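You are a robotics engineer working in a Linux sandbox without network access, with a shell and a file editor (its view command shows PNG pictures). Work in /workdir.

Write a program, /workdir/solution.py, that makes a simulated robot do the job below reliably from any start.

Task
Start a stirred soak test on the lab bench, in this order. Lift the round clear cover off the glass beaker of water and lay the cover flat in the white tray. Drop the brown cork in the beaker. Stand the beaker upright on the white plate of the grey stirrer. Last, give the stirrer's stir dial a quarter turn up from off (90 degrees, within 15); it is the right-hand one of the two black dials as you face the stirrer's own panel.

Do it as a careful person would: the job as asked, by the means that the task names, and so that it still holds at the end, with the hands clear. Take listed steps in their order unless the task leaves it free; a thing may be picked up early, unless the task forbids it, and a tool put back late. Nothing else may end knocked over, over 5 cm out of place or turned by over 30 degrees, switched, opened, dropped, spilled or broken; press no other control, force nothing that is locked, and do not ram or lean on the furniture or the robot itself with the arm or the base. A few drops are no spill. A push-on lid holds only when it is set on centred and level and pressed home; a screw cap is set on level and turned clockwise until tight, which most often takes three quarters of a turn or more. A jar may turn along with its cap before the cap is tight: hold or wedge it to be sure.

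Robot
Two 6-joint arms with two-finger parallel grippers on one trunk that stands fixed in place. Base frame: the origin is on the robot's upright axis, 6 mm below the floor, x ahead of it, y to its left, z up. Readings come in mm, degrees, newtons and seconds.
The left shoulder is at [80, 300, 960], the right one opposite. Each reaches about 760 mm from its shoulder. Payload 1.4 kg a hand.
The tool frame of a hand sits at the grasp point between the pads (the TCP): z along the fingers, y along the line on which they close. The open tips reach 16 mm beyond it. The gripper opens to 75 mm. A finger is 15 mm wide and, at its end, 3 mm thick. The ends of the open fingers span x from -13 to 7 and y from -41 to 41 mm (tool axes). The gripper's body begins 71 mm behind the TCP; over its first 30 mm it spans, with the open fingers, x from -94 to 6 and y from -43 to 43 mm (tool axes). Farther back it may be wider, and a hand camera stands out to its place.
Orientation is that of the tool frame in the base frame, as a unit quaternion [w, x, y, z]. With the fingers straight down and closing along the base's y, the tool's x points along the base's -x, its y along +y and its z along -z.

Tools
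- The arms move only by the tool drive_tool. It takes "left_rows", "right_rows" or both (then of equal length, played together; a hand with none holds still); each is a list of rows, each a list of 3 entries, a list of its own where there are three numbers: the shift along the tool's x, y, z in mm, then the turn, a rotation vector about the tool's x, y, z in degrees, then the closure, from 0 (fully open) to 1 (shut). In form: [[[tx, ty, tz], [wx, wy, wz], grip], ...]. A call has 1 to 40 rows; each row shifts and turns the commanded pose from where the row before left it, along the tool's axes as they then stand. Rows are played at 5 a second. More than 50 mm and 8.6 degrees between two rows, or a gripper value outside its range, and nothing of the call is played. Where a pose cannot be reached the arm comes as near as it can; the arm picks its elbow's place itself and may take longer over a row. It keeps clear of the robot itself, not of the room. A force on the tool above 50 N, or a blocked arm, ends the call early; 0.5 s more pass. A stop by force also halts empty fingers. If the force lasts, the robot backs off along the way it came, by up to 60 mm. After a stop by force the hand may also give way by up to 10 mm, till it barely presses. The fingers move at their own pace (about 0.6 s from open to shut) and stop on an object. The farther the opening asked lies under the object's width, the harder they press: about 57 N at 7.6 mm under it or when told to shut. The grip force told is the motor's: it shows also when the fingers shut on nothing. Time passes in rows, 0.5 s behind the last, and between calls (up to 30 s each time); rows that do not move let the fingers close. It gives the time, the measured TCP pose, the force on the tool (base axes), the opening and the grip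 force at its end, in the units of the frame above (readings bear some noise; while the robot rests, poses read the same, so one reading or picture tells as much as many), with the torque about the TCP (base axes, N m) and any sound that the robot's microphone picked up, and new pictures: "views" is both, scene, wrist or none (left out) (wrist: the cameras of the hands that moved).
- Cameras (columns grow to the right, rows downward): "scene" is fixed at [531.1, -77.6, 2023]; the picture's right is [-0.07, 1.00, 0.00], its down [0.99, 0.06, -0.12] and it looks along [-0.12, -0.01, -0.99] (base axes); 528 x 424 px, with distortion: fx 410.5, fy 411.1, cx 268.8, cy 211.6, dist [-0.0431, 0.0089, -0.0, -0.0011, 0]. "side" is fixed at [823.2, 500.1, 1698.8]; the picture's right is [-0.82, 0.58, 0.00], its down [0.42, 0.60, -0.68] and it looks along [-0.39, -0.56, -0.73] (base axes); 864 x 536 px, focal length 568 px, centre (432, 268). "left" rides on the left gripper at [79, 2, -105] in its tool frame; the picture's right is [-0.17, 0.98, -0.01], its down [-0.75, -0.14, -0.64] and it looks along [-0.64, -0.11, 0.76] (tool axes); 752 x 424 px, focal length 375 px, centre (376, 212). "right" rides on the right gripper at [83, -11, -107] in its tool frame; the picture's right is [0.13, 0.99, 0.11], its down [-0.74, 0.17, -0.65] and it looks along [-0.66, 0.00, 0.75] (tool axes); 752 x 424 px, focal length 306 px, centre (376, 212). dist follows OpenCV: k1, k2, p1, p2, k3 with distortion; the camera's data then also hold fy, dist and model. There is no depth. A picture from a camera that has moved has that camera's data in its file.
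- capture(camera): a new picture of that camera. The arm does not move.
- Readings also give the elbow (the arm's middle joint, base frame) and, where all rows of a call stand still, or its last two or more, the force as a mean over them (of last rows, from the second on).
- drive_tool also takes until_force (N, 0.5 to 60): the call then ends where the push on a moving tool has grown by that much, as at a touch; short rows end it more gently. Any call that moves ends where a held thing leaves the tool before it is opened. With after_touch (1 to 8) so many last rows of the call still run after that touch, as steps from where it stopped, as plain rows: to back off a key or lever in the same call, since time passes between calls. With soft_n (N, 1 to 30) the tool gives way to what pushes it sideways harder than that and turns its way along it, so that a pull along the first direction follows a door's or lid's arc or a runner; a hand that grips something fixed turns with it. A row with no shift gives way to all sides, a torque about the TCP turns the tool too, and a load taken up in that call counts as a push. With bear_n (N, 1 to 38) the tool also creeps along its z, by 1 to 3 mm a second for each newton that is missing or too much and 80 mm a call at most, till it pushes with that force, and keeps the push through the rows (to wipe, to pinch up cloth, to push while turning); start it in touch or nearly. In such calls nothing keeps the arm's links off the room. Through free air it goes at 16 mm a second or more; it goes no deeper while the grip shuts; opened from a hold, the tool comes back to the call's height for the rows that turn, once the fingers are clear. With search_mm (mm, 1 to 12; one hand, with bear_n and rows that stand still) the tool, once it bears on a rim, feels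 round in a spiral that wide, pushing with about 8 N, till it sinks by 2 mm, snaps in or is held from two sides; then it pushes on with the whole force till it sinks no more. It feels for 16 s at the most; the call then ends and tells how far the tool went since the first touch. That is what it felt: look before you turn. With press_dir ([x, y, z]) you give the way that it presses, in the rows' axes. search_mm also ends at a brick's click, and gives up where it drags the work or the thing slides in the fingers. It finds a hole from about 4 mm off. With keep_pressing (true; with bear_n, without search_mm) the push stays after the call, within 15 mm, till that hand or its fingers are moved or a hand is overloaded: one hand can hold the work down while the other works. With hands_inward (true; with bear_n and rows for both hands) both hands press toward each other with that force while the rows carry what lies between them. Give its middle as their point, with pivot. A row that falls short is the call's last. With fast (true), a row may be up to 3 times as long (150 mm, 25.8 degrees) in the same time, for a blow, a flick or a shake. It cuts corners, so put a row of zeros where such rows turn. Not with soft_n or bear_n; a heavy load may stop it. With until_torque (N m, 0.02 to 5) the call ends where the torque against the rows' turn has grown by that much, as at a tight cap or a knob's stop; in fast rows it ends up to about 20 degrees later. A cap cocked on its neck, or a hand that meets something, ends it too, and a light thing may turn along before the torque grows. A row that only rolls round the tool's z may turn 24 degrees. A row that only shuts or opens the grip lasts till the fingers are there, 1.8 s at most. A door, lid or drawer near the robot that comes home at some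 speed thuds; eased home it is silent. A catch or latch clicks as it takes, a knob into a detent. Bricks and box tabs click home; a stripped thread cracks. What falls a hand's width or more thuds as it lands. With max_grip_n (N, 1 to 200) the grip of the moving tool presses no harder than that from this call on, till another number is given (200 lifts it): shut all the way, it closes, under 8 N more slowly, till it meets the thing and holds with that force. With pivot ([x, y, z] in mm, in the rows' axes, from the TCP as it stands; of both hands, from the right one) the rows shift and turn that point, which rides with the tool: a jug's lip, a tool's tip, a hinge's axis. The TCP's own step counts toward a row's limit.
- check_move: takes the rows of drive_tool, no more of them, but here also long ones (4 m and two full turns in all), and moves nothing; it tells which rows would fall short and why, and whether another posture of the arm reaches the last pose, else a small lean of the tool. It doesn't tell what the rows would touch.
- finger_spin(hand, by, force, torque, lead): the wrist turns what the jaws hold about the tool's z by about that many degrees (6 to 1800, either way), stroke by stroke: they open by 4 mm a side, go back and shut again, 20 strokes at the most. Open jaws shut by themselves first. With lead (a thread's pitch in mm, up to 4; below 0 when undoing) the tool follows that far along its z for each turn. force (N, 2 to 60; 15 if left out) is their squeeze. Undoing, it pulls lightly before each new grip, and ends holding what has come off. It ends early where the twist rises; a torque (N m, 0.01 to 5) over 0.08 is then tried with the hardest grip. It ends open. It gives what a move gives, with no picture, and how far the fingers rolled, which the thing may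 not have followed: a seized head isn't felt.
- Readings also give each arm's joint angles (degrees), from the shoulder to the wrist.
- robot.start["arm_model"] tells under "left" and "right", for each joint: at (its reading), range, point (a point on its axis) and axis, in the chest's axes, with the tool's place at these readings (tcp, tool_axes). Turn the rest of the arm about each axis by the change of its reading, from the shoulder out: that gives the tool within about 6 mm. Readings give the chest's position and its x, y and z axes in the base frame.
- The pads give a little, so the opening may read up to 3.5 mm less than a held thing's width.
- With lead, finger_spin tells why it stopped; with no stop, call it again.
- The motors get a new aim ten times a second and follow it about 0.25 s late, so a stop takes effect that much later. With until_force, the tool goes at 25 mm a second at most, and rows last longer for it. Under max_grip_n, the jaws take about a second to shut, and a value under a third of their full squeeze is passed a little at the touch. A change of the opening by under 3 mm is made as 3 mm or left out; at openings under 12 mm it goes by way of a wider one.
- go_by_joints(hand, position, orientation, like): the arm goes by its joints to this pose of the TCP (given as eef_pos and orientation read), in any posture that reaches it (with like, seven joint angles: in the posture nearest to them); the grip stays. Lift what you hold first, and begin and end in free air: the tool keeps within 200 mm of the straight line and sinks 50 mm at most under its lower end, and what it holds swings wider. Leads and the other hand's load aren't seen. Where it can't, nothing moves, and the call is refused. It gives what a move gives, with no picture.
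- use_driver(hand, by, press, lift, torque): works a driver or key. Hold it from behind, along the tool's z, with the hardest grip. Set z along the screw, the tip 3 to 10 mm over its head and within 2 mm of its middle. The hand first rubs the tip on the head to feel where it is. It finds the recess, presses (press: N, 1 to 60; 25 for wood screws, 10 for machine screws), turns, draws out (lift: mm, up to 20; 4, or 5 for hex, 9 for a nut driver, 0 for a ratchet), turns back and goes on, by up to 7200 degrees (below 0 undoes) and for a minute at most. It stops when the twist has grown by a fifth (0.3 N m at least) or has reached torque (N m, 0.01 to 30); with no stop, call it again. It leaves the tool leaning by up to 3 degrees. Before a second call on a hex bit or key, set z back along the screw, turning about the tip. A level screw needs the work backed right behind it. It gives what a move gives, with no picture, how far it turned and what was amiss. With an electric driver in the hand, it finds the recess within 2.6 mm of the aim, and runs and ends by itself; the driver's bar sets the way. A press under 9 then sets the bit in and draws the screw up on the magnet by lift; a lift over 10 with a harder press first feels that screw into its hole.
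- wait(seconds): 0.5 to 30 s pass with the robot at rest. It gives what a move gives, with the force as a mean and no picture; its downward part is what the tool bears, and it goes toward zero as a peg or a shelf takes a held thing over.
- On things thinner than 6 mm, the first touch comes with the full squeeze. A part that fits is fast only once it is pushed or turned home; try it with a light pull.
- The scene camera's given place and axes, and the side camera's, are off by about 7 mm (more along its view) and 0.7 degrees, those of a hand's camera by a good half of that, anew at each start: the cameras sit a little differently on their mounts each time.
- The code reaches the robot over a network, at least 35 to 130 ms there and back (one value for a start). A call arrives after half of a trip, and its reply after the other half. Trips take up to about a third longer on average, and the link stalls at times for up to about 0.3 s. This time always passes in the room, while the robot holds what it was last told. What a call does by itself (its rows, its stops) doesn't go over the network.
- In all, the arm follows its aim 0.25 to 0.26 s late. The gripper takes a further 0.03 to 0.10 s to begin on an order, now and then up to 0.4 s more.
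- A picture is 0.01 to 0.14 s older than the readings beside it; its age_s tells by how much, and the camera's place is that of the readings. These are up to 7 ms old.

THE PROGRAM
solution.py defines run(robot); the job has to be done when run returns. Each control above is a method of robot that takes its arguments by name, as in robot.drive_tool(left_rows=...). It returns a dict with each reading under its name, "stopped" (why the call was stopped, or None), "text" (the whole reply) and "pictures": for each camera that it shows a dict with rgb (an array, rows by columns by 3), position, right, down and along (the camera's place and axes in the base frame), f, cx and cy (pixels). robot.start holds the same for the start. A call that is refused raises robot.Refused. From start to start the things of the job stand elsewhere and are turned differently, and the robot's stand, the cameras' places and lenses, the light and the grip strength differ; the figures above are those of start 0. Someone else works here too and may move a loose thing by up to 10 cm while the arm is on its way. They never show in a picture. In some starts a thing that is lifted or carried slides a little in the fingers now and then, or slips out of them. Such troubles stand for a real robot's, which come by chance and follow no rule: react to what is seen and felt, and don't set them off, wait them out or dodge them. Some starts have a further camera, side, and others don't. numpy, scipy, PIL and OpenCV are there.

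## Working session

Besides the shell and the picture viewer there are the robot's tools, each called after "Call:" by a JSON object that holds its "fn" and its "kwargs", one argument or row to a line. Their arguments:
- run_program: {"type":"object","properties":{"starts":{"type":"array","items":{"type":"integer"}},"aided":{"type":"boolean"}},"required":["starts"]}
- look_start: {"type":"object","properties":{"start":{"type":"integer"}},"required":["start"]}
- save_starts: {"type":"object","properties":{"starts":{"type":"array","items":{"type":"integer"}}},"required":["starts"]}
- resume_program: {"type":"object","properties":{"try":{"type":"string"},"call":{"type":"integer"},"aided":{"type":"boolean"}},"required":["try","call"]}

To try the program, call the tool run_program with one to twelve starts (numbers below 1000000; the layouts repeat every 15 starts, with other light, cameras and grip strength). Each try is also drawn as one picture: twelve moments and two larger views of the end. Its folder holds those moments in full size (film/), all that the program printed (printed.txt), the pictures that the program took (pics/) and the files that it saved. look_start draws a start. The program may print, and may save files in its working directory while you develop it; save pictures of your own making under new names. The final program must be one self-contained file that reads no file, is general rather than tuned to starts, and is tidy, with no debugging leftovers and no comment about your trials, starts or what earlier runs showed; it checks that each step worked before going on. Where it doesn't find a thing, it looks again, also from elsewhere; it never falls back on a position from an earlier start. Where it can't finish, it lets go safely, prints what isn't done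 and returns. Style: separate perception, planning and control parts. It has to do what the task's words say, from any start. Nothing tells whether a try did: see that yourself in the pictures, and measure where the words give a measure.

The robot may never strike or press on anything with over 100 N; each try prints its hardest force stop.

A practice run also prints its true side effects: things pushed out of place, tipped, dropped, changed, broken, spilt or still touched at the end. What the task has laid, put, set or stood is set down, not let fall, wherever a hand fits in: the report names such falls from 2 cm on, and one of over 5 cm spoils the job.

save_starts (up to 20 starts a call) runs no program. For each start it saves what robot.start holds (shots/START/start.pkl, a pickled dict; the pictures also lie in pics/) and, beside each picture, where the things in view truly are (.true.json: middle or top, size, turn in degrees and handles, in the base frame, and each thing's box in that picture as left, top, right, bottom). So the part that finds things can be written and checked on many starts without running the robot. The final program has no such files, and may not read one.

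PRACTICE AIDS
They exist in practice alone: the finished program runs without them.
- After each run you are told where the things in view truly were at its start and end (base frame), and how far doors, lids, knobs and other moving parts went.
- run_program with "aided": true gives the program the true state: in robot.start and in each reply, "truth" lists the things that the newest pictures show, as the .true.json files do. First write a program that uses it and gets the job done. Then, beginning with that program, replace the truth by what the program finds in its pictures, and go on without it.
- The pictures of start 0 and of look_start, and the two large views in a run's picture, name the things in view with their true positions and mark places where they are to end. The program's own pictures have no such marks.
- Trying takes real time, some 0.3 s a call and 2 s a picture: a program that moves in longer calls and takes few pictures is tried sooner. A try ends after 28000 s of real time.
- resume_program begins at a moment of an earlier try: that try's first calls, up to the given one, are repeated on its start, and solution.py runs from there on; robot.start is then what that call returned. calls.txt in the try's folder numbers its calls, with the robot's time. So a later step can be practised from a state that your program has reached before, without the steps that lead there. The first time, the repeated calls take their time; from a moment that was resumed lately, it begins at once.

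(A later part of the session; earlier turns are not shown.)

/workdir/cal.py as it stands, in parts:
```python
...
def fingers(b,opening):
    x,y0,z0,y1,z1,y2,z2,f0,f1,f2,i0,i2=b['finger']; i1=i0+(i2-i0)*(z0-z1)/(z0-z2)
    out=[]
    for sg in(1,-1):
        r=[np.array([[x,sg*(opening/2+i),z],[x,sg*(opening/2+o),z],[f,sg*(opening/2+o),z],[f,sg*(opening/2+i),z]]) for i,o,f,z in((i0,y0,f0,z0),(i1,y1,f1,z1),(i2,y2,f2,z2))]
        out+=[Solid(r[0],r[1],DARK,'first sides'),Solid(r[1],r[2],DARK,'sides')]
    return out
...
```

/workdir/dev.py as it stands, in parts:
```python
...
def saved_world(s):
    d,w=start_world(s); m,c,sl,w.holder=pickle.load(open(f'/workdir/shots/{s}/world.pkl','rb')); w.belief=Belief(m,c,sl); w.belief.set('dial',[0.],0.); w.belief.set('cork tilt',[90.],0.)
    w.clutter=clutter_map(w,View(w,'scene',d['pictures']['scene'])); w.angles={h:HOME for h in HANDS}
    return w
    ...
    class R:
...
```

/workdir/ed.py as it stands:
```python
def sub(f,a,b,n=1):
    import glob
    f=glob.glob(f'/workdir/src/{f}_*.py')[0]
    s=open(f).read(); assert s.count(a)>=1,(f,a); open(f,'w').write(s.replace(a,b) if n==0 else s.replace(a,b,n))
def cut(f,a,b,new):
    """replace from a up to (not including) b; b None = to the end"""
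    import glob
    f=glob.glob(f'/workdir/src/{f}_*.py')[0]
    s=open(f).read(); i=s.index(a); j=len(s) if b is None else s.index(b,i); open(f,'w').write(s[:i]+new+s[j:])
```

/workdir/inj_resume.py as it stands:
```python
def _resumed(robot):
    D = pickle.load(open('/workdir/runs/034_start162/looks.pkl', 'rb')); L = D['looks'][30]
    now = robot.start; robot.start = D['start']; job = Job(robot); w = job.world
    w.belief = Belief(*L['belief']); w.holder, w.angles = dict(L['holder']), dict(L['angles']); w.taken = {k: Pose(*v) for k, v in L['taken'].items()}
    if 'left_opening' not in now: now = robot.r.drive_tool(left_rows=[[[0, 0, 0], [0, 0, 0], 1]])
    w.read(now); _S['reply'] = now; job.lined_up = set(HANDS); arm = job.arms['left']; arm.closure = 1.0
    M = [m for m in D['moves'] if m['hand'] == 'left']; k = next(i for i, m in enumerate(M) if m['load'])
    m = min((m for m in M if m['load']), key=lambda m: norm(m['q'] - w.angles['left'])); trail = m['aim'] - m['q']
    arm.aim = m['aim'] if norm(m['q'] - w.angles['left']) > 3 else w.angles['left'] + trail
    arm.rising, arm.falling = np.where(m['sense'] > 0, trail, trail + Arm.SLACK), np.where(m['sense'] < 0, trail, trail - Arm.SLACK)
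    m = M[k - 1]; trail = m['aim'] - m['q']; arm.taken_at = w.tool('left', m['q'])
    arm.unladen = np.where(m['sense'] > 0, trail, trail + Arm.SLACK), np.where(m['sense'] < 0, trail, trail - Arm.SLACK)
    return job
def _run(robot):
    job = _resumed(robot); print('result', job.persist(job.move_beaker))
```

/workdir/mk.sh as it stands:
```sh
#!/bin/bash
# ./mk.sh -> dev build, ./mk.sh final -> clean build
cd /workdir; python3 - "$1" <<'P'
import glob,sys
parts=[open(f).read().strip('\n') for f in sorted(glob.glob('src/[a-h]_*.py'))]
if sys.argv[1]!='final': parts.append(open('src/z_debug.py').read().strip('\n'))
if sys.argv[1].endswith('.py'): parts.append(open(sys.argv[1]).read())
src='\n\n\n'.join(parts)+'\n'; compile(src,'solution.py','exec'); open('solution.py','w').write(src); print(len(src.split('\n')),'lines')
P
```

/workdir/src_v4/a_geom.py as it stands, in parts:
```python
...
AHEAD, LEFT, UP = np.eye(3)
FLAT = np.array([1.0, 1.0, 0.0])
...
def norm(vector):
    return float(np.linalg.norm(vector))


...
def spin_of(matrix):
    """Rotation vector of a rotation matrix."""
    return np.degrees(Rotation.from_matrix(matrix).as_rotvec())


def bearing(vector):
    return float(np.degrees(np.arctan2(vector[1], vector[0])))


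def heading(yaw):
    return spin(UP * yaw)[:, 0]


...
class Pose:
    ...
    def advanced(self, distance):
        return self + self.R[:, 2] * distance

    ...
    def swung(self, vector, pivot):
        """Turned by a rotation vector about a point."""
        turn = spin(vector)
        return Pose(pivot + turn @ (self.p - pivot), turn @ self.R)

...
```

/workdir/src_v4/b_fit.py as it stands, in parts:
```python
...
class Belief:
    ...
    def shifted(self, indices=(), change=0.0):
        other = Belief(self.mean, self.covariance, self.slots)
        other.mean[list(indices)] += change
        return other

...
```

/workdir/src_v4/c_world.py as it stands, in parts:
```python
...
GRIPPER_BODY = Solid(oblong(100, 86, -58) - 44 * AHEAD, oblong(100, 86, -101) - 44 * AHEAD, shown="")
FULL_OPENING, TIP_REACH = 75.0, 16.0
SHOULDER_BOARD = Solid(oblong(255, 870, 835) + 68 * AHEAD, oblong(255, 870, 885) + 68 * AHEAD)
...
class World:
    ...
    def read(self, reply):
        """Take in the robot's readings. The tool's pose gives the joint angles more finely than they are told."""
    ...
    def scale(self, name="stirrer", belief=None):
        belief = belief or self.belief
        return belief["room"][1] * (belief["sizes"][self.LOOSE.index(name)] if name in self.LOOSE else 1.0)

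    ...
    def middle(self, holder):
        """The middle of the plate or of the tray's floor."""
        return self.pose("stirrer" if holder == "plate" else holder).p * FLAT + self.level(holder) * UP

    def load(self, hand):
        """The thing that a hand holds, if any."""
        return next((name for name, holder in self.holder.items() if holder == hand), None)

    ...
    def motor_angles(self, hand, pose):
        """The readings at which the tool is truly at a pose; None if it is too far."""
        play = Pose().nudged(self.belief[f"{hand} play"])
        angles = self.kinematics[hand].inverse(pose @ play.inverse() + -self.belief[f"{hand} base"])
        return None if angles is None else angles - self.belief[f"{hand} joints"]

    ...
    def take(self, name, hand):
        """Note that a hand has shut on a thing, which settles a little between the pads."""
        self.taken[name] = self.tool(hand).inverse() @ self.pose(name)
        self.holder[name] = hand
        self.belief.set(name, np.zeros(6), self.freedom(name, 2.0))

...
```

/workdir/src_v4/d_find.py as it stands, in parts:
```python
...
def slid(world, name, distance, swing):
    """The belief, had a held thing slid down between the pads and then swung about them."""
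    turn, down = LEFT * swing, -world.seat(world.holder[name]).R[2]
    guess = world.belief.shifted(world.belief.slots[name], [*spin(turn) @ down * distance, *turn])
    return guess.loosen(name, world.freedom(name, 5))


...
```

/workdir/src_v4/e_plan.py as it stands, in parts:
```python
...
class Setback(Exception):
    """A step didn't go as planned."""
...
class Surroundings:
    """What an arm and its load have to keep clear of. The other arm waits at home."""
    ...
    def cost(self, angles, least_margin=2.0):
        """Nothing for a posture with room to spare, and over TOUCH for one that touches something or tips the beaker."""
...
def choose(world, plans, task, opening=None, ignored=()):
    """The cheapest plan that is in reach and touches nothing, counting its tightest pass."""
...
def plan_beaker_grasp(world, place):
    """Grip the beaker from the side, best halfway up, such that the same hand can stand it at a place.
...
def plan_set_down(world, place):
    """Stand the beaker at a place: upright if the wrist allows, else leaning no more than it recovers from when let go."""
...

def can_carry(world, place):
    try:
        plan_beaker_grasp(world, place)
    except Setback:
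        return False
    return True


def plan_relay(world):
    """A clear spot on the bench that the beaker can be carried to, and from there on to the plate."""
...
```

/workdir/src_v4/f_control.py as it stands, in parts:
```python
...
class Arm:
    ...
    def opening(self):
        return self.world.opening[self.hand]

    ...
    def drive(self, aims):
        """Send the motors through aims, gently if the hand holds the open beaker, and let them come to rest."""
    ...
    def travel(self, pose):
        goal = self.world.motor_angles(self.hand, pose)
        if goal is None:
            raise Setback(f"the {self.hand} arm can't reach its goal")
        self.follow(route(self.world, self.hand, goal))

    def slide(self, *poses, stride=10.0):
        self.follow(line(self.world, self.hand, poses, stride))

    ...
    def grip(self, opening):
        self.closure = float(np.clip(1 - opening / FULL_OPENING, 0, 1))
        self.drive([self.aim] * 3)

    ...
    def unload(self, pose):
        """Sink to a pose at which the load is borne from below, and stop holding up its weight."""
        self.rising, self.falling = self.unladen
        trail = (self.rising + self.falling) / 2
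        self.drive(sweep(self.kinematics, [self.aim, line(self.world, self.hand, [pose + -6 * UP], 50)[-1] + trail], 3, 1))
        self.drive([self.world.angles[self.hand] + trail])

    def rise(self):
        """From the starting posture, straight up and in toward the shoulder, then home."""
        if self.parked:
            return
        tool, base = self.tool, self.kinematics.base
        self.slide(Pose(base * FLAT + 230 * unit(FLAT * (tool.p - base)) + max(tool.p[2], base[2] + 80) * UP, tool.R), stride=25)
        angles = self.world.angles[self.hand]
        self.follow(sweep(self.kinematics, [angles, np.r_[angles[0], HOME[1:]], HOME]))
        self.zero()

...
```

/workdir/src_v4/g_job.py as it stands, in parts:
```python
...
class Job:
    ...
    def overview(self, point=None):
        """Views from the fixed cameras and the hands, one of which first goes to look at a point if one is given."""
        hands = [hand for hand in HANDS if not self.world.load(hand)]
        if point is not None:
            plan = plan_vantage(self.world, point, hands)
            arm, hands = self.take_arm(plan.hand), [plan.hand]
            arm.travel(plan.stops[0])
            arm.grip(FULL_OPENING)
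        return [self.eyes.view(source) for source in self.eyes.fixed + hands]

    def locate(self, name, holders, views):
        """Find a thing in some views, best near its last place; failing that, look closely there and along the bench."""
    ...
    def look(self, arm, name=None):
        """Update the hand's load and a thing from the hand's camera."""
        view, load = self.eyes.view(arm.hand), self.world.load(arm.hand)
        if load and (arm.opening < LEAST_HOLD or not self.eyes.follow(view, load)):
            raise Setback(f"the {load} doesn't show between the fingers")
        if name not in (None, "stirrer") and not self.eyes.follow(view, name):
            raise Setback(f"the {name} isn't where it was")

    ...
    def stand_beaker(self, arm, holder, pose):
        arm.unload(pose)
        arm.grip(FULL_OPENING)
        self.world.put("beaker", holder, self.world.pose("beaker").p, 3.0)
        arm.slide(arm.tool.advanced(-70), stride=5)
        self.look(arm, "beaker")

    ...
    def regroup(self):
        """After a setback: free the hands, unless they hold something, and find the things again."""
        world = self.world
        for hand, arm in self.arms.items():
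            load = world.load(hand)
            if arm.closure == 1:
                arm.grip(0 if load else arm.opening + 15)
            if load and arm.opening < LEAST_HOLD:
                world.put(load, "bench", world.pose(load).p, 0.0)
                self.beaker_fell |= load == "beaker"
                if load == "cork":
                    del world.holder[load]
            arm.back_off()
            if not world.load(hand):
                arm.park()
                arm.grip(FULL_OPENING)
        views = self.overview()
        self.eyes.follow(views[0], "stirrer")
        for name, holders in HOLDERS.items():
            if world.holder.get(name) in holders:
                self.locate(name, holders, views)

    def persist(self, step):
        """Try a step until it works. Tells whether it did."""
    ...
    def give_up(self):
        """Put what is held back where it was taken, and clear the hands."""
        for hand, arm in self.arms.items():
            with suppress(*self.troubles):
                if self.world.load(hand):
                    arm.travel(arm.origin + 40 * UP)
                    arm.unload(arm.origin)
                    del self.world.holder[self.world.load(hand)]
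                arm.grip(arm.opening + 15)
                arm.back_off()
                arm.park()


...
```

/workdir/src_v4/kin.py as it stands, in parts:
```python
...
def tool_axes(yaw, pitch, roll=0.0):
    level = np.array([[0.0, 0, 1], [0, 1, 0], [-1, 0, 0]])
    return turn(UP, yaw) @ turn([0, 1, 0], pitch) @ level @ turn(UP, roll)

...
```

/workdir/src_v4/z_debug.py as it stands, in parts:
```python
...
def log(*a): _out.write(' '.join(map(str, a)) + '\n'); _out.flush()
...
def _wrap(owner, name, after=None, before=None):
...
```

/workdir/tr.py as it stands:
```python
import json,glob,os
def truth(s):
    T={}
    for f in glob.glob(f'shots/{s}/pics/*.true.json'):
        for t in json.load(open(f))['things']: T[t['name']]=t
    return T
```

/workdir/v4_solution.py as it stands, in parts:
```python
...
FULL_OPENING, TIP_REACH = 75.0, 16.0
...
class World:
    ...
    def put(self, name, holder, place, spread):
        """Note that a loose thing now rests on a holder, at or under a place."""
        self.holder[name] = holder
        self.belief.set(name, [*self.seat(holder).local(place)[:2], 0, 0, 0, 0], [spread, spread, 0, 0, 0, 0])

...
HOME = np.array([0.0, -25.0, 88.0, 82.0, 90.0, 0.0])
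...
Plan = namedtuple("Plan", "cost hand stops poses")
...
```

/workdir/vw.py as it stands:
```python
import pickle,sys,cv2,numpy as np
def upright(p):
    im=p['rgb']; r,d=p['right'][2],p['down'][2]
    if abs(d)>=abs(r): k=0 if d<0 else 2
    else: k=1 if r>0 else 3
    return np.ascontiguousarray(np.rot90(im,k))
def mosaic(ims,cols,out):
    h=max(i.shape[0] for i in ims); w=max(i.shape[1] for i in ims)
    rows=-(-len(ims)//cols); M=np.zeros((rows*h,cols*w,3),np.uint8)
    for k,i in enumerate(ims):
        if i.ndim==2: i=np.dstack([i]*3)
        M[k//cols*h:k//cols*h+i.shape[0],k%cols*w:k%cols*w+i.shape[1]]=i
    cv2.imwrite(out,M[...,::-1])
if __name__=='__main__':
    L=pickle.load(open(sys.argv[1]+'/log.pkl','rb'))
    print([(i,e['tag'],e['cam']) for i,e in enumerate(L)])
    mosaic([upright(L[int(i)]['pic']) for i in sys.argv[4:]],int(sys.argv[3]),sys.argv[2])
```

```bash
cd /workdir && python3 - <<'P'
from ed import *
sub('c','FULL_OPENING, TIP_REACH = 75.0, 16.0','FULL_OPENING, TIP_REACH, PAD_GIVE = 75.0, 16.0, 3.5')
sub('e','def can_carry(world, place):','''def plan_strip(world, hand):
    """Swing the open fingers steeply down and back off the standing beaker, so that their drag presses it onto its foot."""
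    tool, plans = world.tool(hand), []
    yaw = bearing(tool.R[:, 2])
    for radius, slant in product((260, 210, 160, 120), (25, 35)):
        pivot = tool.p - radius * tool_axes(yaw, slant)[:, 2]
        poses = [tool.swung(np.degrees(arc / radius) * heading(yaw + 90), pivot) for arc in range(14, 57, 7)]
        plans.append(Plan(slant - radius / 20, hand, [], poses))
    return choose(world, plans, "get the fingers off the beaker", FULL_OPENING, ("beaker",))


def can_carry(world, place):''')
sub('f','    def rise(self):','''    def release(self):
        """Open the fingers. A load as wide as they open may stick: press ever harder till they have slid down off it."""
        tight = self.world.load(self.hand) and self.opening > FULL_OPENING - PAD_GIVE
        self.grip(self.opening + 15)
        if tight:
            rest, trail, height = self.aim, self.aim - self.world.angles[self.hand], self.tool.p[2]
            for pose in plan_strip(self.world, self.hand).poses:
                self.drive([self.world.motor_angles(self.hand, pose) + trail])
                if self.tool.p[2] < height - 18:
                    return
            self.drive([rest])
            raise Setback("the beaker sticks between the open fingers")

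    def rise(self):''')
sub('g','''        arm.grip(FULL_OPENING)
        self.world.put("beaker", holder, self.world.pose("beaker").p, 3.0)
        arm.slide(arm.tool.advanced(-70), stride=5)
''','''        place, away = self.world.pose("beaker").p, arm.tool.advanced(-70)
        arm.release()
        self.world.put("beaker", holder, place, 3.0)
        arm.slide(away, stride=5)
''')
sub('g','            if arm.closure == 1:\n','            if load or arm.closure == 1:\n')
sub('g','''                if self.world.load(hand):
                    arm.travel(arm.origin + 40 * UP)
                    arm.unload(arm.origin)
                    del self.world.holder[self.world.load(hand)]
                arm.grip(arm.opening + 15)
''','''                if self.world.load(hand):
                    arm.travel(arm.origin + 40 * UP)
                    arm.unload(arm.origin)
                arm.release()
                self.world.holder.pop(self.world.load(hand), None)
''')
P
./mk.sh; cat > t22.py <<'P'
from dev import *
def carry(w,place,tag):
    p=plan_beaker_grasp(w,place); h=p.hand; w.angles=dict(w.angles); w.opening=dict(w.opening)
    w.angles[h]=w.motor_angles(h,p.poses[0]); w.opening[h]=70*w.scale('beaker'); w.take('beaker',h)
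    out=f'{tag} {h[0]} dia{w.opening[h]:.1f}'; b=w.belief
    for d,low in ((0,0),(0,5),(25,0)):
        w.belief=slid(w,'beaker',d,0); s=plan_set_down(w,place); q=w.angles[h]; w.angles[h]=w.motor_angles(h,s.poses[0]+-low*UP); S=Surroundings(w,h,75,('beaker',))
        out+=f' | {d},{low} short{norm(FLAT*(w.pose("beaker").p-place)):.0f} c0 {S.cost(w.angles[h]):.0f}'
        try:
            t=plan_strip(w,h); T=w.tool(h); out+=f' c{t.cost:.0f} turn{norm(spin_of(T.R.T@t.poses[-1].R)):.0f} back{norm(FLAT*(t.poses[-1].p-T.p)):.0f} worst{max(S.cost(w.motor_angles(h,P)) for P in t.poses):.0f}'
        except Setback as e: out+=' NONE'
        w.belief=b; w.angles[h]=q
    w.put('beaker','bench',place,1); w.angles[h]=HOME; return out
for s in range(15):
    w=saved_world(s); w.put('cover','tray',w.middle('tray'),1); del w.holder['cork']
    try:
        if not can_carry(w,w.middle('plate')): print(s,carry(w,plan_relay(w),'relay'))
        else:
            import copy; w2=copy.copy(w); w2.belief=w.belief.shifted(); w2.holder=dict(w.holder); w2.taken={}
            if w.scale('beaker')>1.03: print(s,carry(w2,w2.pose('beaker').p,'back'))
        print(s,carry(w,w.middle('plate'),''))
    except Setback as e: print(s,'FAIL',e)
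P
time python3 t22.py
```

```text
1960 lines
0 back r dia74.2 | 0,0 short0 c0 0 c24 turn15 back38 worst0 | 0,5 short0 c0 0 c70 turn15 back38 worst45 | 25,0 short0 c0 0 c12 turn12 back29 worst0
0  l dia74.2 | 0,0 short8 c0 4 c35 turn15 back30 worst19 | 0,5 short8 c0 13 c48 turn15 back30 worst33 | 25,0 short16 c0 0 c13 turn12 back29 worst0
1  r dia66.7 | 0,0 short24 c0 25 c48 turn12 back29 worst29 | 0,5 short24 c0 26 c55 turn12 back37 worst29 | 25,0 short32 c0 20 c38 turn12 back29 worst17
2  l dia65.7 | 0,0 short0 c0 0 NONE | 0,5 short0 c0 0 NONE | 25,0 short0 c0 0 c12 turn12 back29 worst0
3 back r dia75.3 | 0,0 short0 c0 14 c38 turn15 back30 worst23 | 0,5 short0 c0 18 c47 turn15 back38 worst23 | 25,0 short0 c0 13 c25 turn12 back29 worst13
3  r dia75.3 | 0,0 short8 c0 0 c18 turn15 back30 worst4 | 0,5 short8 c0 4 c30 turn15 back38 worst6 | 25,0 short16 c0 0 c12 turn12 back29 worst0
4  l dia65.1 | 0,0 short0 c0 0 NONE | 0,5 short0 c0 0 NONE | 25,0 short0 c0 0 c12 turn12 back29 worst0
5  r dia66.7 | 0,0 short0 c0 5 NONE | 0,5 short0 c0 5 NONE | 25,0 short0 c0 5 c17 turn12 back29 worst5
6 back r dia72.5 | 0,0 short0 c0 0 NONE | 0,5 short0 c0 4 NONE | 25,0 short0 c0 0 c12 turn12 back29 worst0
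6  l dia72.5 | 0,0 short8 c0 0 c18 turn12 back29 worst1 | 0,5 short8 c0 0 c20 turn12 back29 worst6 | 25,0 short24 c0 0 c16 turn12 back29 worst0
7 back r dia73.0 | 0,0 short0 c0 0 c31 turn15 back38 worst6 | 0,5 short0 c0 2 NONE | 25,0 short0 c0 0 c12 turn12 back29 worst0
7  l dia73.0 | 0,0 short0 c0 0 c22 turn12 back37 worst0 | 0,5 short0 c0 0 NONE | 25,0 short8 c0 0 c12 turn12 back29 worst0
8  r dia66.0 | 0,0 short0 c0 0 NONE | 0,5 short0 c0 4 NONE | 25,0 short0 c0 0 c12 turn12 back29 worst0
9 back r dia74.1 | 0,0 short0 c0 0 c25 turn15 back38 worst1 | 0,5 short0 c0 3 NONE | 25,0 short0 c0 0 c12 turn12 back29 worst0
9  l dia74.1 | 0,0 short24 c0 10 c33 turn12 back29 worst20 | 0,5 short24 c0 11 c33 turn12 back29 worst21 | 25,0 short40 c0 18 c35 turn12 back29 worst20
10  l dia68.4 | 0,0 short0 c0 0 NONE | 0,5 short0 c0 0 NONE | 25,0 short8 c0 0 c12 turn12 back29 worst0
11 relay r dia67.2 | 0,0 short0 c0 0 NONE | 0,5 short0 c0 0 NONE | 25,0 short0 c0 0 c12 turn12 back29 worst0
11  l dia67.2 | 0,0 short16 c0 3 NONE | 0,5 short16 c0 3 NONE | 25,0 short16 c0 3 c18 turn12 back29 worst0
12  l dia65.2 | 0,0 short0 c0 0 NONE | 0,5 short0 c0 0 NONE | 25,0 short0 c0 0 c12 turn12 back29 worst0
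13  l dia68.1 | 0,0 short0 c0 0 NONE | 0,5 short0 c0 0 NONE | 25,0 short8 c0 0 c12 turn12 back29 worst0
14  r dia67.2 | 0,0 short0 c0 0 NONE | 0,5 short0 c0 0 NONE | 25,0 short0 c0 0 c12 turn12 back29 worst0
real	1m23.881s
user	1m23.091s
sys	0m0.356s
```

```bash
cd /workdir && python3 - <<'P'
from ed import *
cut('e','    for radius, slant in product((260','    return choose(world, plans, "get the fingers off','''    for radius, steps in product((260, 210, 160, 120), range(5, 9)):
        pivot = tool.p - radius * tool_axes(yaw, 26)[:, 2]
        poses = [tool.swung(np.degrees(7 * step / radius) * heading(yaw + 90), pivot) for step in range(2, steps + 1)]
        plans.append(Plan(8 * (8 - steps) + (260 - radius) / 20, hand, [], poses))
''')
P
./mk.sh; sed -i 's/for s in range(15)/for s in (0,3,6,7,9)/' t22.py; python3 t22.py
```

```text
1960 lines
0 back r dia74.2 | 0,0 short0 c0 0 c11 turn13 back26 worst1 | 0,5 short0 c0 0 c21 turn15 back23 worst0 | 25,0 short0 c0 0 c0 turn12 back30 worst0
0  l dia74.2 | 0,0 short8 c0 4 c22 turn15 back31 worst18 | 0,5 short8 c0 13 c35 turn15 back31 worst32 | 25,0 short16 c0 0 c1 turn12 back30 worst0
3 back r dia75.3 | 0,0 short0 c0 14 c25 turn15 back31 worst22 | 0,5 short0 c0 18 c31 turn18 back28 worst18 | 25,0 short0 c0 13 c13 turn12 back30 worst13
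3  r dia75.3 | 0,0 short8 c0 0 c6 turn15 back31 worst3 | 0,5 short8 c0 4 c18 turn13 back26 worst7 | 25,0 short16 c0 0 c0 turn12 back30 worst0
6 back r dia72.5 | 0,0 short0 c0 0 c25 turn11 back22 worst6 | 0,5 short0 c0 4 c32 turn13 back19 worst3 | 25,0 short0 c0 0 c0 turn12 back30 worst0
6  l dia72.5 | 0,0 short8 c0 0 c5 turn12 back30 worst1 | 0,5 short8 c0 0 c7 turn12 back30 worst5 | 25,0 short24 c0 0 c4 turn12 back30 worst0
7 back r dia73.0 | 0,0 short0 c0 0 c13 turn18 back28 worst0 | 0,5 short0 c0 2 c23 turn15 back23 worst2 | 25,0 short0 c0 0 c0 turn12 back30 worst0
7  l dia73.0 | 0,0 short0 c0 0 c8 turn11 back25 worst0 | 0,5 short0 c0 0 c18 turn11 back22 worst0 | 25,0 short8 c0 0 c0 turn12 back30 worst0
9 back r dia74.1 | 0,0 short0 c0 0 c15 turn13 back26 worst4 | 0,5 short0 c0 3 c24 turn15 back23 worst2 | 25,0 short0 c0 0 c0 turn12 back30 worst0
9  l dia74.1 | 0,0 short24 c0 10 c21 turn12 back30 worst20 | 0,5 short24 c0 11 c20 turn12 back30 worst20 | 25,0 short40 c0 18 c23 turn12 back30 worst20
```

Call:
{"fn": "run_program", "kwargs": {
  "starts": [174,180,183],
  "aided": true
}}

```text
start 174: the program ran to its end; ended at 233 s after 119 calls; force stops 0; side effects: none; picture: runs/047_start174/film.png
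truly, at the start (base frame, mm): sample pot lid middle [644.0, -41.0, 1039.0], turned -163.0 degrees; white weighing tray top [666.0, -257.0, 939.0], turned 67.0 degrees; agglomerate cork middle [576.0, 361.0, 948.0], turned -179.0 degrees; lab beaker middle [646.0, -40.0, 986.0], turned -163.0 degrees; plate top [722.0, 162.0, 1041.0], turned -89.0 degrees; stirrer plate stir dial middle [556.0, 112.0, 988.0], turned to 0.0 degrees (shut 0.0, open 180.0); stirrer plate heat dial middle [555.0, 207.0, 988.0], turned to 270.0 degrees (shut 270.0, open 0.0); lab bottle middle [559.0, 525.0, 1002.0], turned -102.0 degrees; weighing tray middle [666.0, -257.0, 951.0], turned 67.0 degrees; wet bench right drawer middle [664.0, -205.0, 815.0], slid to -0.0 (shut 0.0, open 352.0); cap middle [559.0, 525.0, 1062.0], turned -102.0 degrees; wet bench left drawer middle [650.0, 464.0, 815.0], slid to 0.0 (shut 0.0, open 352.0); water jug middle [659.0, -518.0, 1017.0], turned -46.0 degrees; stirrer plate middle [705.0, 162.0, 988.0], turned -89.0 degrees
truly, at the end (base frame, mm): sample pot lid middle [669.0, -257.0, 942.0], turned 178.0 degrees; white weighing tray top [666.0, -257.0, 939.0], turned 67.0 degrees; agglomerate cork middle [708.0, 167.0, 1070.0], turned -28.0 degrees; lab beaker middle [708.0, 164.0, 1092.0], turned -164.0 degrees; plate top [722.0, 162.0, 1041.0], turned -89.0 degrees; stirrer plate stir dial middle [556.0, 112.0, 988.0], turned to 90.0 degrees (shut 0.0, open 180.0); stirrer plate heat dial middle [555.0, 207.0, 988.0], turned to 270.0 degrees (shut 270.0, open 0.0); cap middle [559.0, 525.0, 1062.0], turned -102.0 degrees; lab bottle middle [559.0, 525.0, 1002.0], turned -102.0 degrees
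truly, parts that move: stirrer plate stir dial turns from 0 (shut) to 180 (open) degrees: 0 at the start, 0 to 90 on the way, 90 at the end; stirrer plate heat dial turns from 270 (shut) to 0 (open) degrees: 270 at the start, 270 to 270 on the way, 270 at the end; wet bench right drawer slides from 0 (shut) to 352 (open) mm: -0 at the start, -0 to -0 on the way, -0 at the end; wet bench left drawer slides from 0 (shut) to 352 (open) mm: 0 at the start, 0 to 0 on the way, 0 at the end; lab balance tare button slides from 0 (shut) to 2 (open) mm: -0 at the start, -0 to -0 on the way, -0 at the end; lab balance side door slides from 0 (shut) to 115 (open) mm: 0 at the start, 0 to 0 on the way, 0 at the end
All steps are done.

start 180: the program ran to its end; ended at 274 s after 138 calls; force stops 0; side effects: none; picture: runs/047_start180/film.png
truly, at the start (base frame, mm): sample pot lid middle [644.0, -151.0, 1038.0], turned -174.0 degrees; white weighing tray top [582.0, -381.0, 939.0], turned 99.0 degrees; agglomerate cork middle [606.0, 256.0, 947.0], turned 173.0 degrees; lab beaker middle [646.0, -151.0, 985.0], turned -174.0 degrees; plate top [698.0, 51.0, 1040.0], turned -98.0 degrees; stirrer plate stir dial middle [527.0, 28.0, 987.0], turned to 0.0 degrees (shut 0.0, open 180.0); stirrer plate heat dial middle [541.0, 122.0, 987.0], turned to 270.0 degrees (shut 270.0, open 0.0); lab bottle middle [618.0, 432.0, 1003.0], turned -48.0 degrees; weighing tray middle [582.0, -381.0, 951.0], turned 99.0 degrees; wet bench left drawer middle [693.0, 346.0, 816.0], slid to 0.0 (shut 0.0, open 350.0); wet bench right drawer middle [613.0, -313.0, 816.0], slid to -0.0 (shut 0.0, open 350.0); cap middle [618.0, 432.0, 1064.0], turned -48.0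 degrees; water jug middle [490.0, -572.0, 1012.0], turned -57.0 degrees; stirrer plate middle [682.0, 53.0, 988.0], turned -98.0 degrees; sponge middle [675.0, 632.0, 952.0]
truly, at the end (base frame, mm): sample pot lid middle [587.0, -378.0, 942.0], turned 165.0 degrees; white weighing tray top [582.0, -381.0, 939.0], turned 99.0 degrees; agglomerate cork middle [678.0, 45.0, 1069.0], turned 43.0 degrees; lab beaker middle [679.0, 44.0, 1091.0], turned -120.0 degrees; plate top [698.0, 51.0, 1040.0], turned -98.0 degrees; stirrer plate stir dial middle [527.0, 28.0, 987.0], turned to 90.2 degrees (shut 0.0, open 180.0); water jug middle [490.0, -572.0, 1012.0], turned -57.0 degrees; stirrer plate heat dial middle [541.0, 122.0, 987.0], turned to 270.0 degrees (shut 270.0, open 0.0); weighing tray middle [582.0, -381.0, 951.0], turned 99.0 degrees; cap middle [618.0, 432.0, 1064.0], turned -48.0 degrees; lab bottle middle [618.0, 432.0, 1003.0], turned -48.0 degrees
truly, parts that move: stirrer plate stir dial turns from 0 (shut) to 180 (open) degrees: 0 at the start, 0 to 90.4 on the way, 90.2 at the end; stirrer plate heat dial turns from 270 (shut) to 0 (open) degrees: 270 at the start, 270 to 270 on the way, 270 at the end; wet bench left drawer slides from 0 (shut) to 350 (open) mm: 0 at the start, 0 to 0 on the way, 0 at the end; wet bench right drawer slides from 0 (shut) to 350 (open) mm: -0 at the start, -0 to -0 on the way, -0 at the end; lab balance tare button slides from 0 (shut) to 2 (open) mm: -0 at the start, -0 to -0 on the way, -0 at the end; lab balance side door slides from 0 (shut) to 114 (open) mm: 0 at the start, 0 to 0 on the way, 0 at the end
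All steps are done.

start 183: the program ran to its end; ended at 198 s after 104 calls; force stops 0; side effects: none; picture: runs/047_start183/film.png
truly, at the start (base frame, mm): sample pot lid middle [489.0, -512.0, 1059.0], turned 146.0 degrees; white weighing tray top [258.0, -638.0, 958.0], turned -119.0 degrees; agglomerate cork middle [680.0, -145.0, 967.0], turned 140.0 degrees; lab beaker middle [491.0, -513.0, 1005.0], turned 146.0 degrees; plate top [637.0, -387.0, 1062.0], turned -137.0 degrees; stirrer plate stir dial middle [486.0, -297.0, 1008.0], turned to 0.0 degrees (shut 0.0, open 180.0); weighing tray middle [258.0, -638.0, 970.0], turned -119.0 degrees; wet bench right drawer middle [373.0, -638.0, 833.0], slid to -0.0 (shut 0.0, open 357.0); water jug middle [120.0, -807.0, 1031.0], turned 177.0 degrees; stirrer plate heat dial middle [556.0, -231.0, 1008.0], turned to 270.0 degrees (shut 270.0, open 0.0); stirrer plate middle [625.0, -374.0, 1008.0], turned -137.0 degrees
truly, at the end (base frame, mm): sample pot lid middle [262.0, -645.0, 961.0], turned 110.0 degrees; white weighing tray top [258.0, -638.0, 958.0], turned -119.0 degrees; agglomerate cork middle [634.0, -392.0, 1091.0], turned 166.0 degrees; lab beaker middle [640.0, -388.0, 1113.0], turned 163.0 degrees; plate top [637.0, -387.0, 1062.0], turned -137.0 degrees; stirrer plate stir dial middle [486.0, -297.0, 1008.0], turned to 89.9 degrees (shut 0.0, open 180.0); stirrer plate heat dial middle [556.0, -231.0, 1008.0], turned to 270.0 degrees (shut 270.0, open 0.0); weighing tray middle [258.0, -638.0, 970.0], turned -119.0 degrees; stirrer plate middle [625.0, -374.0, 1008.0], turned -137.0 degrees
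truly, parts that move: stirrer plate stir dial turns from 0 (shut) to 180 (open) degrees: 0 at the start, 0 to 89.9 on the way, 89.9 at the end; wet bench right drawer slides from 0 (shut) to 357 (open) mm: -0 at the start, -0 to -0 on the way, -0 at the end; stirrer plate heat dial turns from 270 (shut) to 0 (open) degrees: 270 at the start, 270 to 270 on the way, 270 at the end; lab balance tare button slides from 0 (shut) to 2 (open) mm: -0 at the start, -0 to -0 on the way, -0 at the end; wet bench left drawer slides from 0 (shut) to 357 (open) mm: 0 at the start, 0 to 0 on the way, 0 at the end
All steps are done.
```

```bash
cd /workdir && for s in 174 180 183; do echo == $s; grep -n -B9 -A12 'unload' runs/047_start$s/out.txt | grep -v anchors | cut -c1-230; grep 'GRIP 0.0' runs/047_start$s/out.txt | cut -c1-60; done
```

```text
== 174
225-  PIC 33 left call 92 t 177 agglomerate_cork [612, -21, 1084] 90 lab_beaker [615, -23, 1107] 1
227-     seen beaker True 0.69 0.80 0.82 0.82 0.69 0.56 0.56 0.00 0.00 left [ 616.9  -27.9 1059.1] tilt 2.3 moved [ 1.1 -0.3 -0.3] in tool [62.2 -0.8 34.8] dia 73.9
228-  PLAN set the beaker down left c26 y0 p18 r1 0.0s
229-    l n10 at [ 694.3  161.9 1141.4] miss [-2.8  0.4  7.5] F [-4.2  0.5 -4.3] [12. 45. 32. 32. 91.  1.]
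230-  PIC 34 left call 94 t 185 agglomerate_cork [700, 165, 1099] 91 lab_beaker [703, 164, 1121] 1
232-     seen beaker True 0.64 0.74 0.75 0.75 0.69 0.50 0.50 0.00 0.00 left [ 707.5  159.5 1071.9] tilt 0.8 moved [-0.4 -0.   0.5] in tool [61.9 -0.8 34.3] dia 73.9
233-    l n6 at [ 699.1  162.7 1113.1] miss [ 1.9  0.3 -1. ] F [ 8.2 -2.9  3.3] [12. 40. 49. 19. 90.  1.]
234:    unload [1.8 0.3 5.1] -> [ 1.8 -0.3  4.5] [-6.7, 1.0, -3.2]
235-    l GRIP 88.9 -> 75.0 0.0 shift [-0.2 -0.4  0.2] F [0.4, -0.8, 0.6]
236-  PLAN get the fingers off the beaker left c13 y0 p19 r0 0.0s
237-    l n14 at [ 633.6  174.7 1130.6] miss [ 0.5 -1.5 -1.2] F [ 5.4 -1.6  2.4] [12. 21. 74. 11. 90.  1.]
238-  PIC 35 left call 102 t 201 agglomerate_cork [708, 167, 1070] 90 lab_beaker [708, 164, 1092] 0
240-     seen beaker True 0.63 0.65 0.64 plate [ 713.2  157.8 1038.5] tilt 0.0 moved [-1.3 -0.4 -0. ] in tool [ 65.8  -0.2 102. ] dia 73.9
241-STEP turn_dial call 102 real 425
242-  PLAN turn the stir dial left c0 y22 p9 r-0 0.0s
243-    l GRIP 26.0 -> 26.5 0.0 shift [ 0.3  0.6 -0.3] F [3.5, -1.1, 1.6]
244-    l n10 at [ 480.8  108.6 1019.1] miss [-0.7  2.6  1.3] F [ 3.9 -1.6  0.8] [ 36.   2. 131. -31. 126.   8.]
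245-  PIC 36 left call 105 t 206
    r GRIP 0.0 -> 4.3 57.2 shift [ 0.6 -0.1  0.5] F [-3.0, -
    l GRIP 0.0 -> 45.8 56.9 shift [2.  0.5 1. ] F [-4.0, -0.
    l GRIP 0.0 -> 73.9 56.7 shift [-0.  -0.5  0.1] F [0.0, -
    l GRIP 0.0 -> 9.4 57.1 shift [ 0.5 -0.   0.8] F [-4.4, 1
== 180
177-  PIC 25 right call 79 t 156 agglomerate_cork [643, -160, 978] 90 lab_beaker [645, -155, 1000] 1
179-     seen beaker True 0.79 right [ 640.6 -155.5  949.1] tilt 2.4 moved [-0.2 -0.   0.2] in tool [48.3  0.2 37.3] dia 73.9
180-  PLAN set the beaker down right c0 y0 p30 r0 0.0s
181-    r n7 at [ 513.4 -118.6 1012.3] miss [-2.5 -1.5 -6.1] F [4.5 0.9 0.4] [ 21.   7. 107.   5.  87.   1.]
182-  PIC 26 right call 81 t 161 agglomerate_cork [524, -120, 980] 90 lab_beaker [524, -114, 1002] 0
184-     seen beaker True 0.73 right [ 520.9 -115.9  951.3] tilt 1.0 moved [-0.  0.  0.] in tool [48.3  0.2 37.3] dia 73.9
185-    r n3 at [ 516.5 -116.7  998.3] miss [ 0.3 -0.5 -0.7] F [ 0.7 -0.7  0.1]
186:    unload [ 0.1 -0.5  5.4] -> [ 1.6 -1.6  1.6] [2.2, 0.9, 2.1]
187-    r GRIP 87.5 -> 75.0 0.1 shift [-0.3 -0.3 -1. ] F [2.1, -0.6, 0.6]
188-  PLAN get the fingers off the beaker right c8 y0 p32 r-0 0.1s
189-    r n15 at [ 459.7 -141.8 1028.5] miss [-1.2 -1.  -0.1] F [-1.1  0.2 -0.5] [ 21.  -7. 119.   6.  87.   1.]
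190-  PIC 27 right call 90 t 175 agglomerate_cork [531, -115, 963] 90 lab_beaker [529, -111, 985] 0
192-     seen beaker True 0.67 0.67 0.60 bench [ 526.5 -113.8  932.4] tilt 0.0 moved [-0.1  0.4  0. ] in tool [ 49.3  -0.4 110.1] dia 74.0
193-  PLAN carry the beaker right c59 y-10 p1 r0 6.1s
194-    r GRIP 75.0 -> 75.0 0.0 shift [-0.1 -0.   0.1] F [2.8, 1.3, 0.5]
195-    r n4 at [ 441.6 -132.1 1050.9] miss [-1.6 -0.3 -1.9] F [2.3 0.5 1.1] [ 30. -15. 133. -15. 107.   6.]
196-  PIC 28 right call 93 t 187
198-     seen beaker True 0.80 bench [ 526.5 -113.4  932.4] tilt 0.0 moved [-0.1  0.3  0. ] in tool [ 94.3   2.9 111.4] dia 74.0
--
220-  PIC 32 right call 108 t 207 agglomerate_cork [530, -118, 1083] 90 lab_beaker [525, -115, 1105] 2
222-     seen beaker True 0.71 right [ 523.1 -118.4 1052.3] tilt 2.6 moved [-1.4 -0.8 -1.5] in tool [56.7  0.1 12. ] dia 74.0
223-  PLAN set the beaker down right c46 y31 p-0 r-0 0.1s
224-    r n13 at [ 671.2   27.3 1120.8] miss [1.  0.8 0.3] F [-10.7  -4.   -5.3] [19. 52. 42. -7. 48.  2.]
225-  PIC 33 right call 110 t 214 agglomerate_cork [681, 47, 1094] 90 lab_beaker [677, 43, 1116] 1
227-     seen beaker True 0.50 0.66 0.66 0.56 0.67 0.50 0.46 0.37 0.40 right [ 678.4   38.7 1062.2] tilt 2.4 moved [ 0.7  0.3 -0.7] in tool [57.5 -0.4 12.6] dia 74.0
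228-    r n4 at [ 668.7   29.9 1096.5] miss [-1.9  1.9 -5.1] F [-7.6 -2.5 -2.4] [19. 53. 43. -4. 48. -0.]
229:    unload [-1.9  1.9  1. ] -> [ 0.8  1.2 -0.4] [0.5, -0.1, 0.5]
230-    r GRIP 88.0 -> 75.0 0.1 shift [0.1 0.4 0.9] F [-6.4, -2.3, -1.3]
231-  PLAN get the fingers off the beaker right c11 y31 p3 r-1 0.0s
232-    r n15 at [ 639.3  -30.8 1093.1] miss [ 3.5  0.4 -3. ] F [6.2 1.6 1.4] [ 14.  37.  72. -20.  43.  -1.]
233-  PIC 34 right call 117 t 228 agglomerate_cork [678, 45, 1069] 90 lab_beaker [678, 44, 1091] 0
235-  PIC 35 scene call 118 t 228
237-  PIC 36 side call 119 t 228
239-       lead right [ 678.8   40.  1037.7] 0.50 0.57 0.50 -> 0.49
240-       lead right [ 678.8   40.  1037.7] 0.50 0.57 0.50 -> 0.49
241-       lead side [ 677.5   38.2 1037.8] 0.60 0.51 0.55 -> 0.51
    r GRIP 0.0 -> 4.3 56.9 shift [-0.1  0.3  0.1] F [-2.6, 0
    l GRIP 0.0 -> 45.6 56.9 shift [ 0.4  0.5 -0.7] F [-5.7, 
    r GRIP 0.0 -> 72.5 56.6 shift [ 0.2 -0.5  0.1] F [-4.4, 
    r GRIP 0.0 -> 73.0 56.9 shift [ 0.2  0.2 -0.1] F [-2.8, 
    l GRIP 0.0 -> 9.3 57.4 shift [ 0.1 -0.2  0. ] F [-1.4, 1
== 183
165-  PIC 24 right call 74 t 139 agglomerate_cork [491, -520, 1110] 90 lab_beaker [493, -515, 1133] 1
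167-     seen beaker True 0.65 0.67 0.67 0.67 0.57 0.36 0.36 0.37 0.37 right [ 493.5 -512.3 1080.5] tilt 1.0 moved [-0.2 -0.  -0. ] in tool [52.6  0.9 41.6] dia 74.9
168-  PLAN set the beaker down right c0 y-0 p27 r-0 0.0s
169-    r n8 at [ 623.9 -384.7 1149.1] miss [-0.6 -0.  -1.5] F [-6.9  0.  -6.4] [-8. 28. 51. 38. 91. -2.]
170-  PIC 25 right call 76 t 146 agglomerate_cork [631, -391, 1112] 90 lab_beaker [636, -388, 1135] 0
172-     seen beaker True 0.57 0.65 0.63 0.65 0.59 0.43 0.43 0.38 0.35 right [ 636.2 -386.9 1081.7] tilt 0.4 moved [-0.1 -0.1 -0. ] in tool [52.7  0.8 41.5] dia 74.9
173-    r n4 at [ 626.2 -385.1 1131.3] miss [ 1.4  0.  -0.3] F [ 6.9 -0.9  2.2] [-8. 26. 58. 32. 91. -2.]
174:    unload [1.4 0.2 6. ] -> [ 2.2 -0.4  1.3] [-2.6, 0.1, -1.7]
175-    r GRIP 88.7 -> 75.0 0.0 shift [-0.   0.2  0.1] F [-1.8, -0.2, -0.3]
176-  PLAN get the fingers off the beaker right c3 y0 p29 r-0 0.0s
177-    r n15 at [ 564.9 -376.  1154.5] miss [ 0.1  0.1 -3.2] F [ 3.3 -0.6  1.4] [-8. 11. 73. 31. 91. -2.]
178-  PIC 26 right call 86 t 163 agglomerate_cork [634, -392, 1091] 90 lab_beaker [640, -388, 1113] 0
180-     seen beaker True 0.59 0.59 0.59 plate [ 641.9 -387.9 1059.4] tilt 0.0 moved [ 0.8 -0.7 -0.1] in tool [ 49.5   1.  112.7] dia 75.0
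181-STEP turn_dial call 86 real 347
182-  PLAN turn the stir dial right c2 y-50 p19 r-0 0.0s
183-    r GRIP 26.0 -> 26.2 0.1 shift [-0.3  0.1  0.4] F [2.4, -0.2, 1.1]
184-    r n14 at [ 433.4 -236.  1052.1] miss [0.  1.5 0.9] F [3.2 2.6 2.1] [ 32.   1. 105.  42. 159.  56.]
185-  PIC 27 right call 89 t 170
    r GRIP 0.0 -> 4.4 56.2 shift [ 0.4 -0.4 -0.4] F [-2.5, 0
    r GRIP 0.0 -> 46.7 56.0 shift [ 0.1 -0.  -0.3] F [-8.0, 
    r GRIP 0.0 -> 73.7 53.9 shift [ 0.4  0.  -0.1] F [-3.2, 
    r GRIP 0.0 -> 9.5 56.1 shift [-0.1  0.3 -0. ] F [0.2, 0.
```

```bash
cd /workdir && sed -e "s#034_start162#047_start174#; s#D\['looks'\]\[30\]#D['looks'][33]#" inj_resume.py > inj_wedge.py && python3 - <<'P'
s=open('/workdir/inj_wedge.py').read()
s=s[:s.index('def _run')]+'''_wrap(Arm, 'drive', lambda b, r, s, aims: log('       drive', s.tool.p, s.aim - s.world.angles[s.hand]))
def _run(robot):
    job = _resumed(robot); arm = job.arms['left']
    if arm.tool.p[2] < 1122:
        arm.aim = job.world.angles['left'] + (arm.unladen[0] + arm.unladen[1]) / 2
        job.look(arm); arm.rising, arm.falling = arm.unladen; arm.unload = lambda pose: None; job.stand_beaker(arm, 'plate', arm.tool)
    print('result', job.persist(job.move_beaker))
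'''
open('/workdir/inj_wedge.py','w').write(s)
P
./mk.sh inj_wedge.py
```

```text
1983 lines
```

Call:
{"fn": "resume_program", "kwargs": {
  "try": "041_start174",
  "call": 94,
  "aided": true
}}

```text
start 174: the program ran to its end; ended at 371 s after 103 calls; force stops 0; side effects: none; picture: runs/048_start174/film.png
truly, at the start (base frame, mm): sample pot lid middle [644.0, -41.0, 1039.0], turned -163.0 degrees; white weighing tray top [666.0, -257.0, 939.0], turned 67.0 degrees; agglomerate cork middle [576.0, 361.0, 948.0], turned -179.0 degrees; lab beaker middle [646.0, -40.0, 986.0], turned -163.0 degrees; plate top [722.0, 162.0, 1041.0], turned -89.0 degrees; stirrer plate stir dial middle [556.0, 112.0, 988.0], turned to 0.0 degrees (shut 0.0, open 180.0); stirrer plate heat dial middle [555.0, 207.0, 988.0], turned to 270.0 degrees (shut 270.0, open 0.0); lab bottle middle [559.0, 525.0, 1002.0], turned -102.0 degrees; weighing tray middle [666.0, -257.0, 951.0], turned 67.0 degrees; wet bench right drawer middle [664.0, -205.0, 815.0], slid to -0.0 (shut 0.0, open 352.0); cap middle [559.0, 525.0, 1062.0], turned -102.0 degrees; wet bench left drawer middle [650.0, 464.0, 815.0], slid to 0.0 (shut 0.0, open 352.0); water jug middle [659.0, -518.0, 1017.0], turned -46.0 degrees; stirrer plate middle [705.0, 162.0, 988.0], turned -89.0 degrees
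truly, at the end (base frame, mm): sample pot lid middle [669.0, -255.0, 942.0], turned 176.0 degrees; white weighing tray top [666.0, -257.0, 939.0], turned 67.0 degrees; agglomerate cork middle [668.0, 159.0, 1070.0], turned 21.0 degrees; lab beaker middle [665.0, 161.0, 1092.0], turned -165.0 degrees; plate top [722.0, 162.0, 1041.0], turned -89.0 degrees; stirrer plate stir dial middle [556.0, 112.0, 988.0], turned to 0.0 degrees (shut 0.0, open 180.0); stirrer plate heat dial middle [555.0, 207.0, 988.0], turned to 270.0 degrees (shut 270.0, open 0.0); stirrer plate middle [705.0, 162.0, 988.0], turned -89.0 degrees; cap middle [559.0, 525.0, 1062.0], turned -102.0 degrees; lab bottle middle [559.0, 525.0, 1002.0], turned -102.0 degrees
truly, parts that move: stirrer plate stir dial turns from 0 (shut) to 180 (open) degrees: 0 at the start, 0 to 0 on the way, 0 at the end; stirrer plate heat dial turns from 270 (shut) to 0 (open) degrees: 270 at the start, 270 to 270 on the way, 270 at the end; wet bench right drawer slides from 0 (shut) to 352 (open) mm: -0 at the start, -0 to -0 on the way, -0 at the end; wet bench left drawer slides from 0 (shut) to 352 (open) mm: 0 at the start, 0 to 0 on the way, 0 at the end; lab balance tare button slides from 0 (shut) to 2 (open) mm: -0 at the start, -0 to -0 on the way, -0 at the end; lab balance side door slides from 0 (shut) to 115 (open) mm: 0 at the start, 0 to 0 on the way, 0 at the end
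Setback: the beaker sticks between the open fingers
Setback: no hand has the reach and the room to get the fingers off the beaker
Setback: the beaker sticks between the open fingers
Setback: the beaker sticks between the open fingers
Setback: the beaker sticks between the open fingers
result True
```

Call:
{"fn": "resume_program", "kwargs": {
  "try": "041_start174",
  "call": 91,
  "aided": true
}}

```text
start 174: the program ran to its end; ended at 201 s after 13 calls; force stops 0; side effects: none; picture: runs/049_start174/film.png
truly, at the start (base frame, mm): sample pot lid middle [644.0, -41.0, 1039.0], turned -163.0 degrees; white weighing tray top [666.0, -257.0, 939.0], turned 67.0 degrees; agglomerate cork middle [576.0, 361.0, 948.0], turned -179.0 degrees; lab beaker middle [646.0, -40.0, 986.0], turned -163.0 degrees; plate top [722.0, 162.0, 1041.0], turned -89.0 degrees; stirrer plate stir dial middle [556.0, 112.0, 988.0], turned to 0.0 degrees (shut 0.0, open 180.0); stirrer plate heat dial middle [555.0, 207.0, 988.0], turned to 270.0 degrees (shut 270.0, open 0.0); lab bottle middle [559.0, 525.0, 1002.0], turned -102.0 degrees; weighing tray middle [666.0, -257.0, 951.0], turned 67.0 degrees; wet bench right drawer middle [664.0, -205.0, 815.0], slid to -0.0 (shut 0.0, open 352.0); cap middle [559.0, 525.0, 1062.0], turned -102.0 degrees; wet bench left drawer middle [650.0, 464.0, 815.0], slid to 0.0 (shut 0.0, open 352.0); water jug middle [659.0, -518.0, 1017.0], turned -46.0 degrees; stirrer plate middle [705.0, 162.0, 988.0], turned -89.0 degrees
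truly, at the end (base frame, mm): sample pot lid middle [669.0, -255.0, 942.0], turned 176.0 degrees; white weighing tray top [666.0, -257.0, 939.0], turned 67.0 degrees; agglomerate cork middle [676.0, 171.0, 1070.0], turned -29.0 degrees; lab beaker middle [677.0, 168.0, 1092.0], turned -166.0 degrees; plate top [722.0, 162.0, 1041.0], turned -89.0 degrees; stirrer plate stir dial middle [556.0, 112.0, 988.0], turned to 0.0 degrees (shut 0.0, open 180.0); stirrer plate heat dial middle [555.0, 207.0, 988.0], turned to 270.0 degrees (shut 270.0, open 0.0); stirrer plate middle [705.0, 162.0, 988.0], turned -89.0 degrees; cap middle [559.0, 525.0, 1062.0], turned -102.0 degrees; lab bottle middle [559.0, 525.0, 1002.0], turned -102.0 degrees; wet bench left drawer middle [650.0, 464.0, 815.0], slid to 0.0 (shut 0.0, open 352.0)
truly, parts that move: stirrer plate stir dial turns from 0 (shut) to 180 (open) degrees: 0 at the start, 0 to 0 on the way, 0 at the end; stirrer plate heat dial turns from 270 (shut) to 0 (open) degrees: 270 at the start, 270 to 270 on the way, 270 at the end; wet bench right drawer slides from 0 (shut) to 352 (open) mm: -0 at the start, -0 to -0 on the way, -0 at the end; wet bench left drawer slides from 0 (shut) to 352 (open) mm: 0 at the start, 0 to 0 on the way, 0 at the end; lab balance tare button slides from 0 (shut) to 2 (open) mm: -0 at the start, -0 to -0 on the way, -0 at the end; lab balance side door slides from 0 (shut) to 115 (open) mm: 0 at the start, 0 to 0 on the way, 0 at the end
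result True
```

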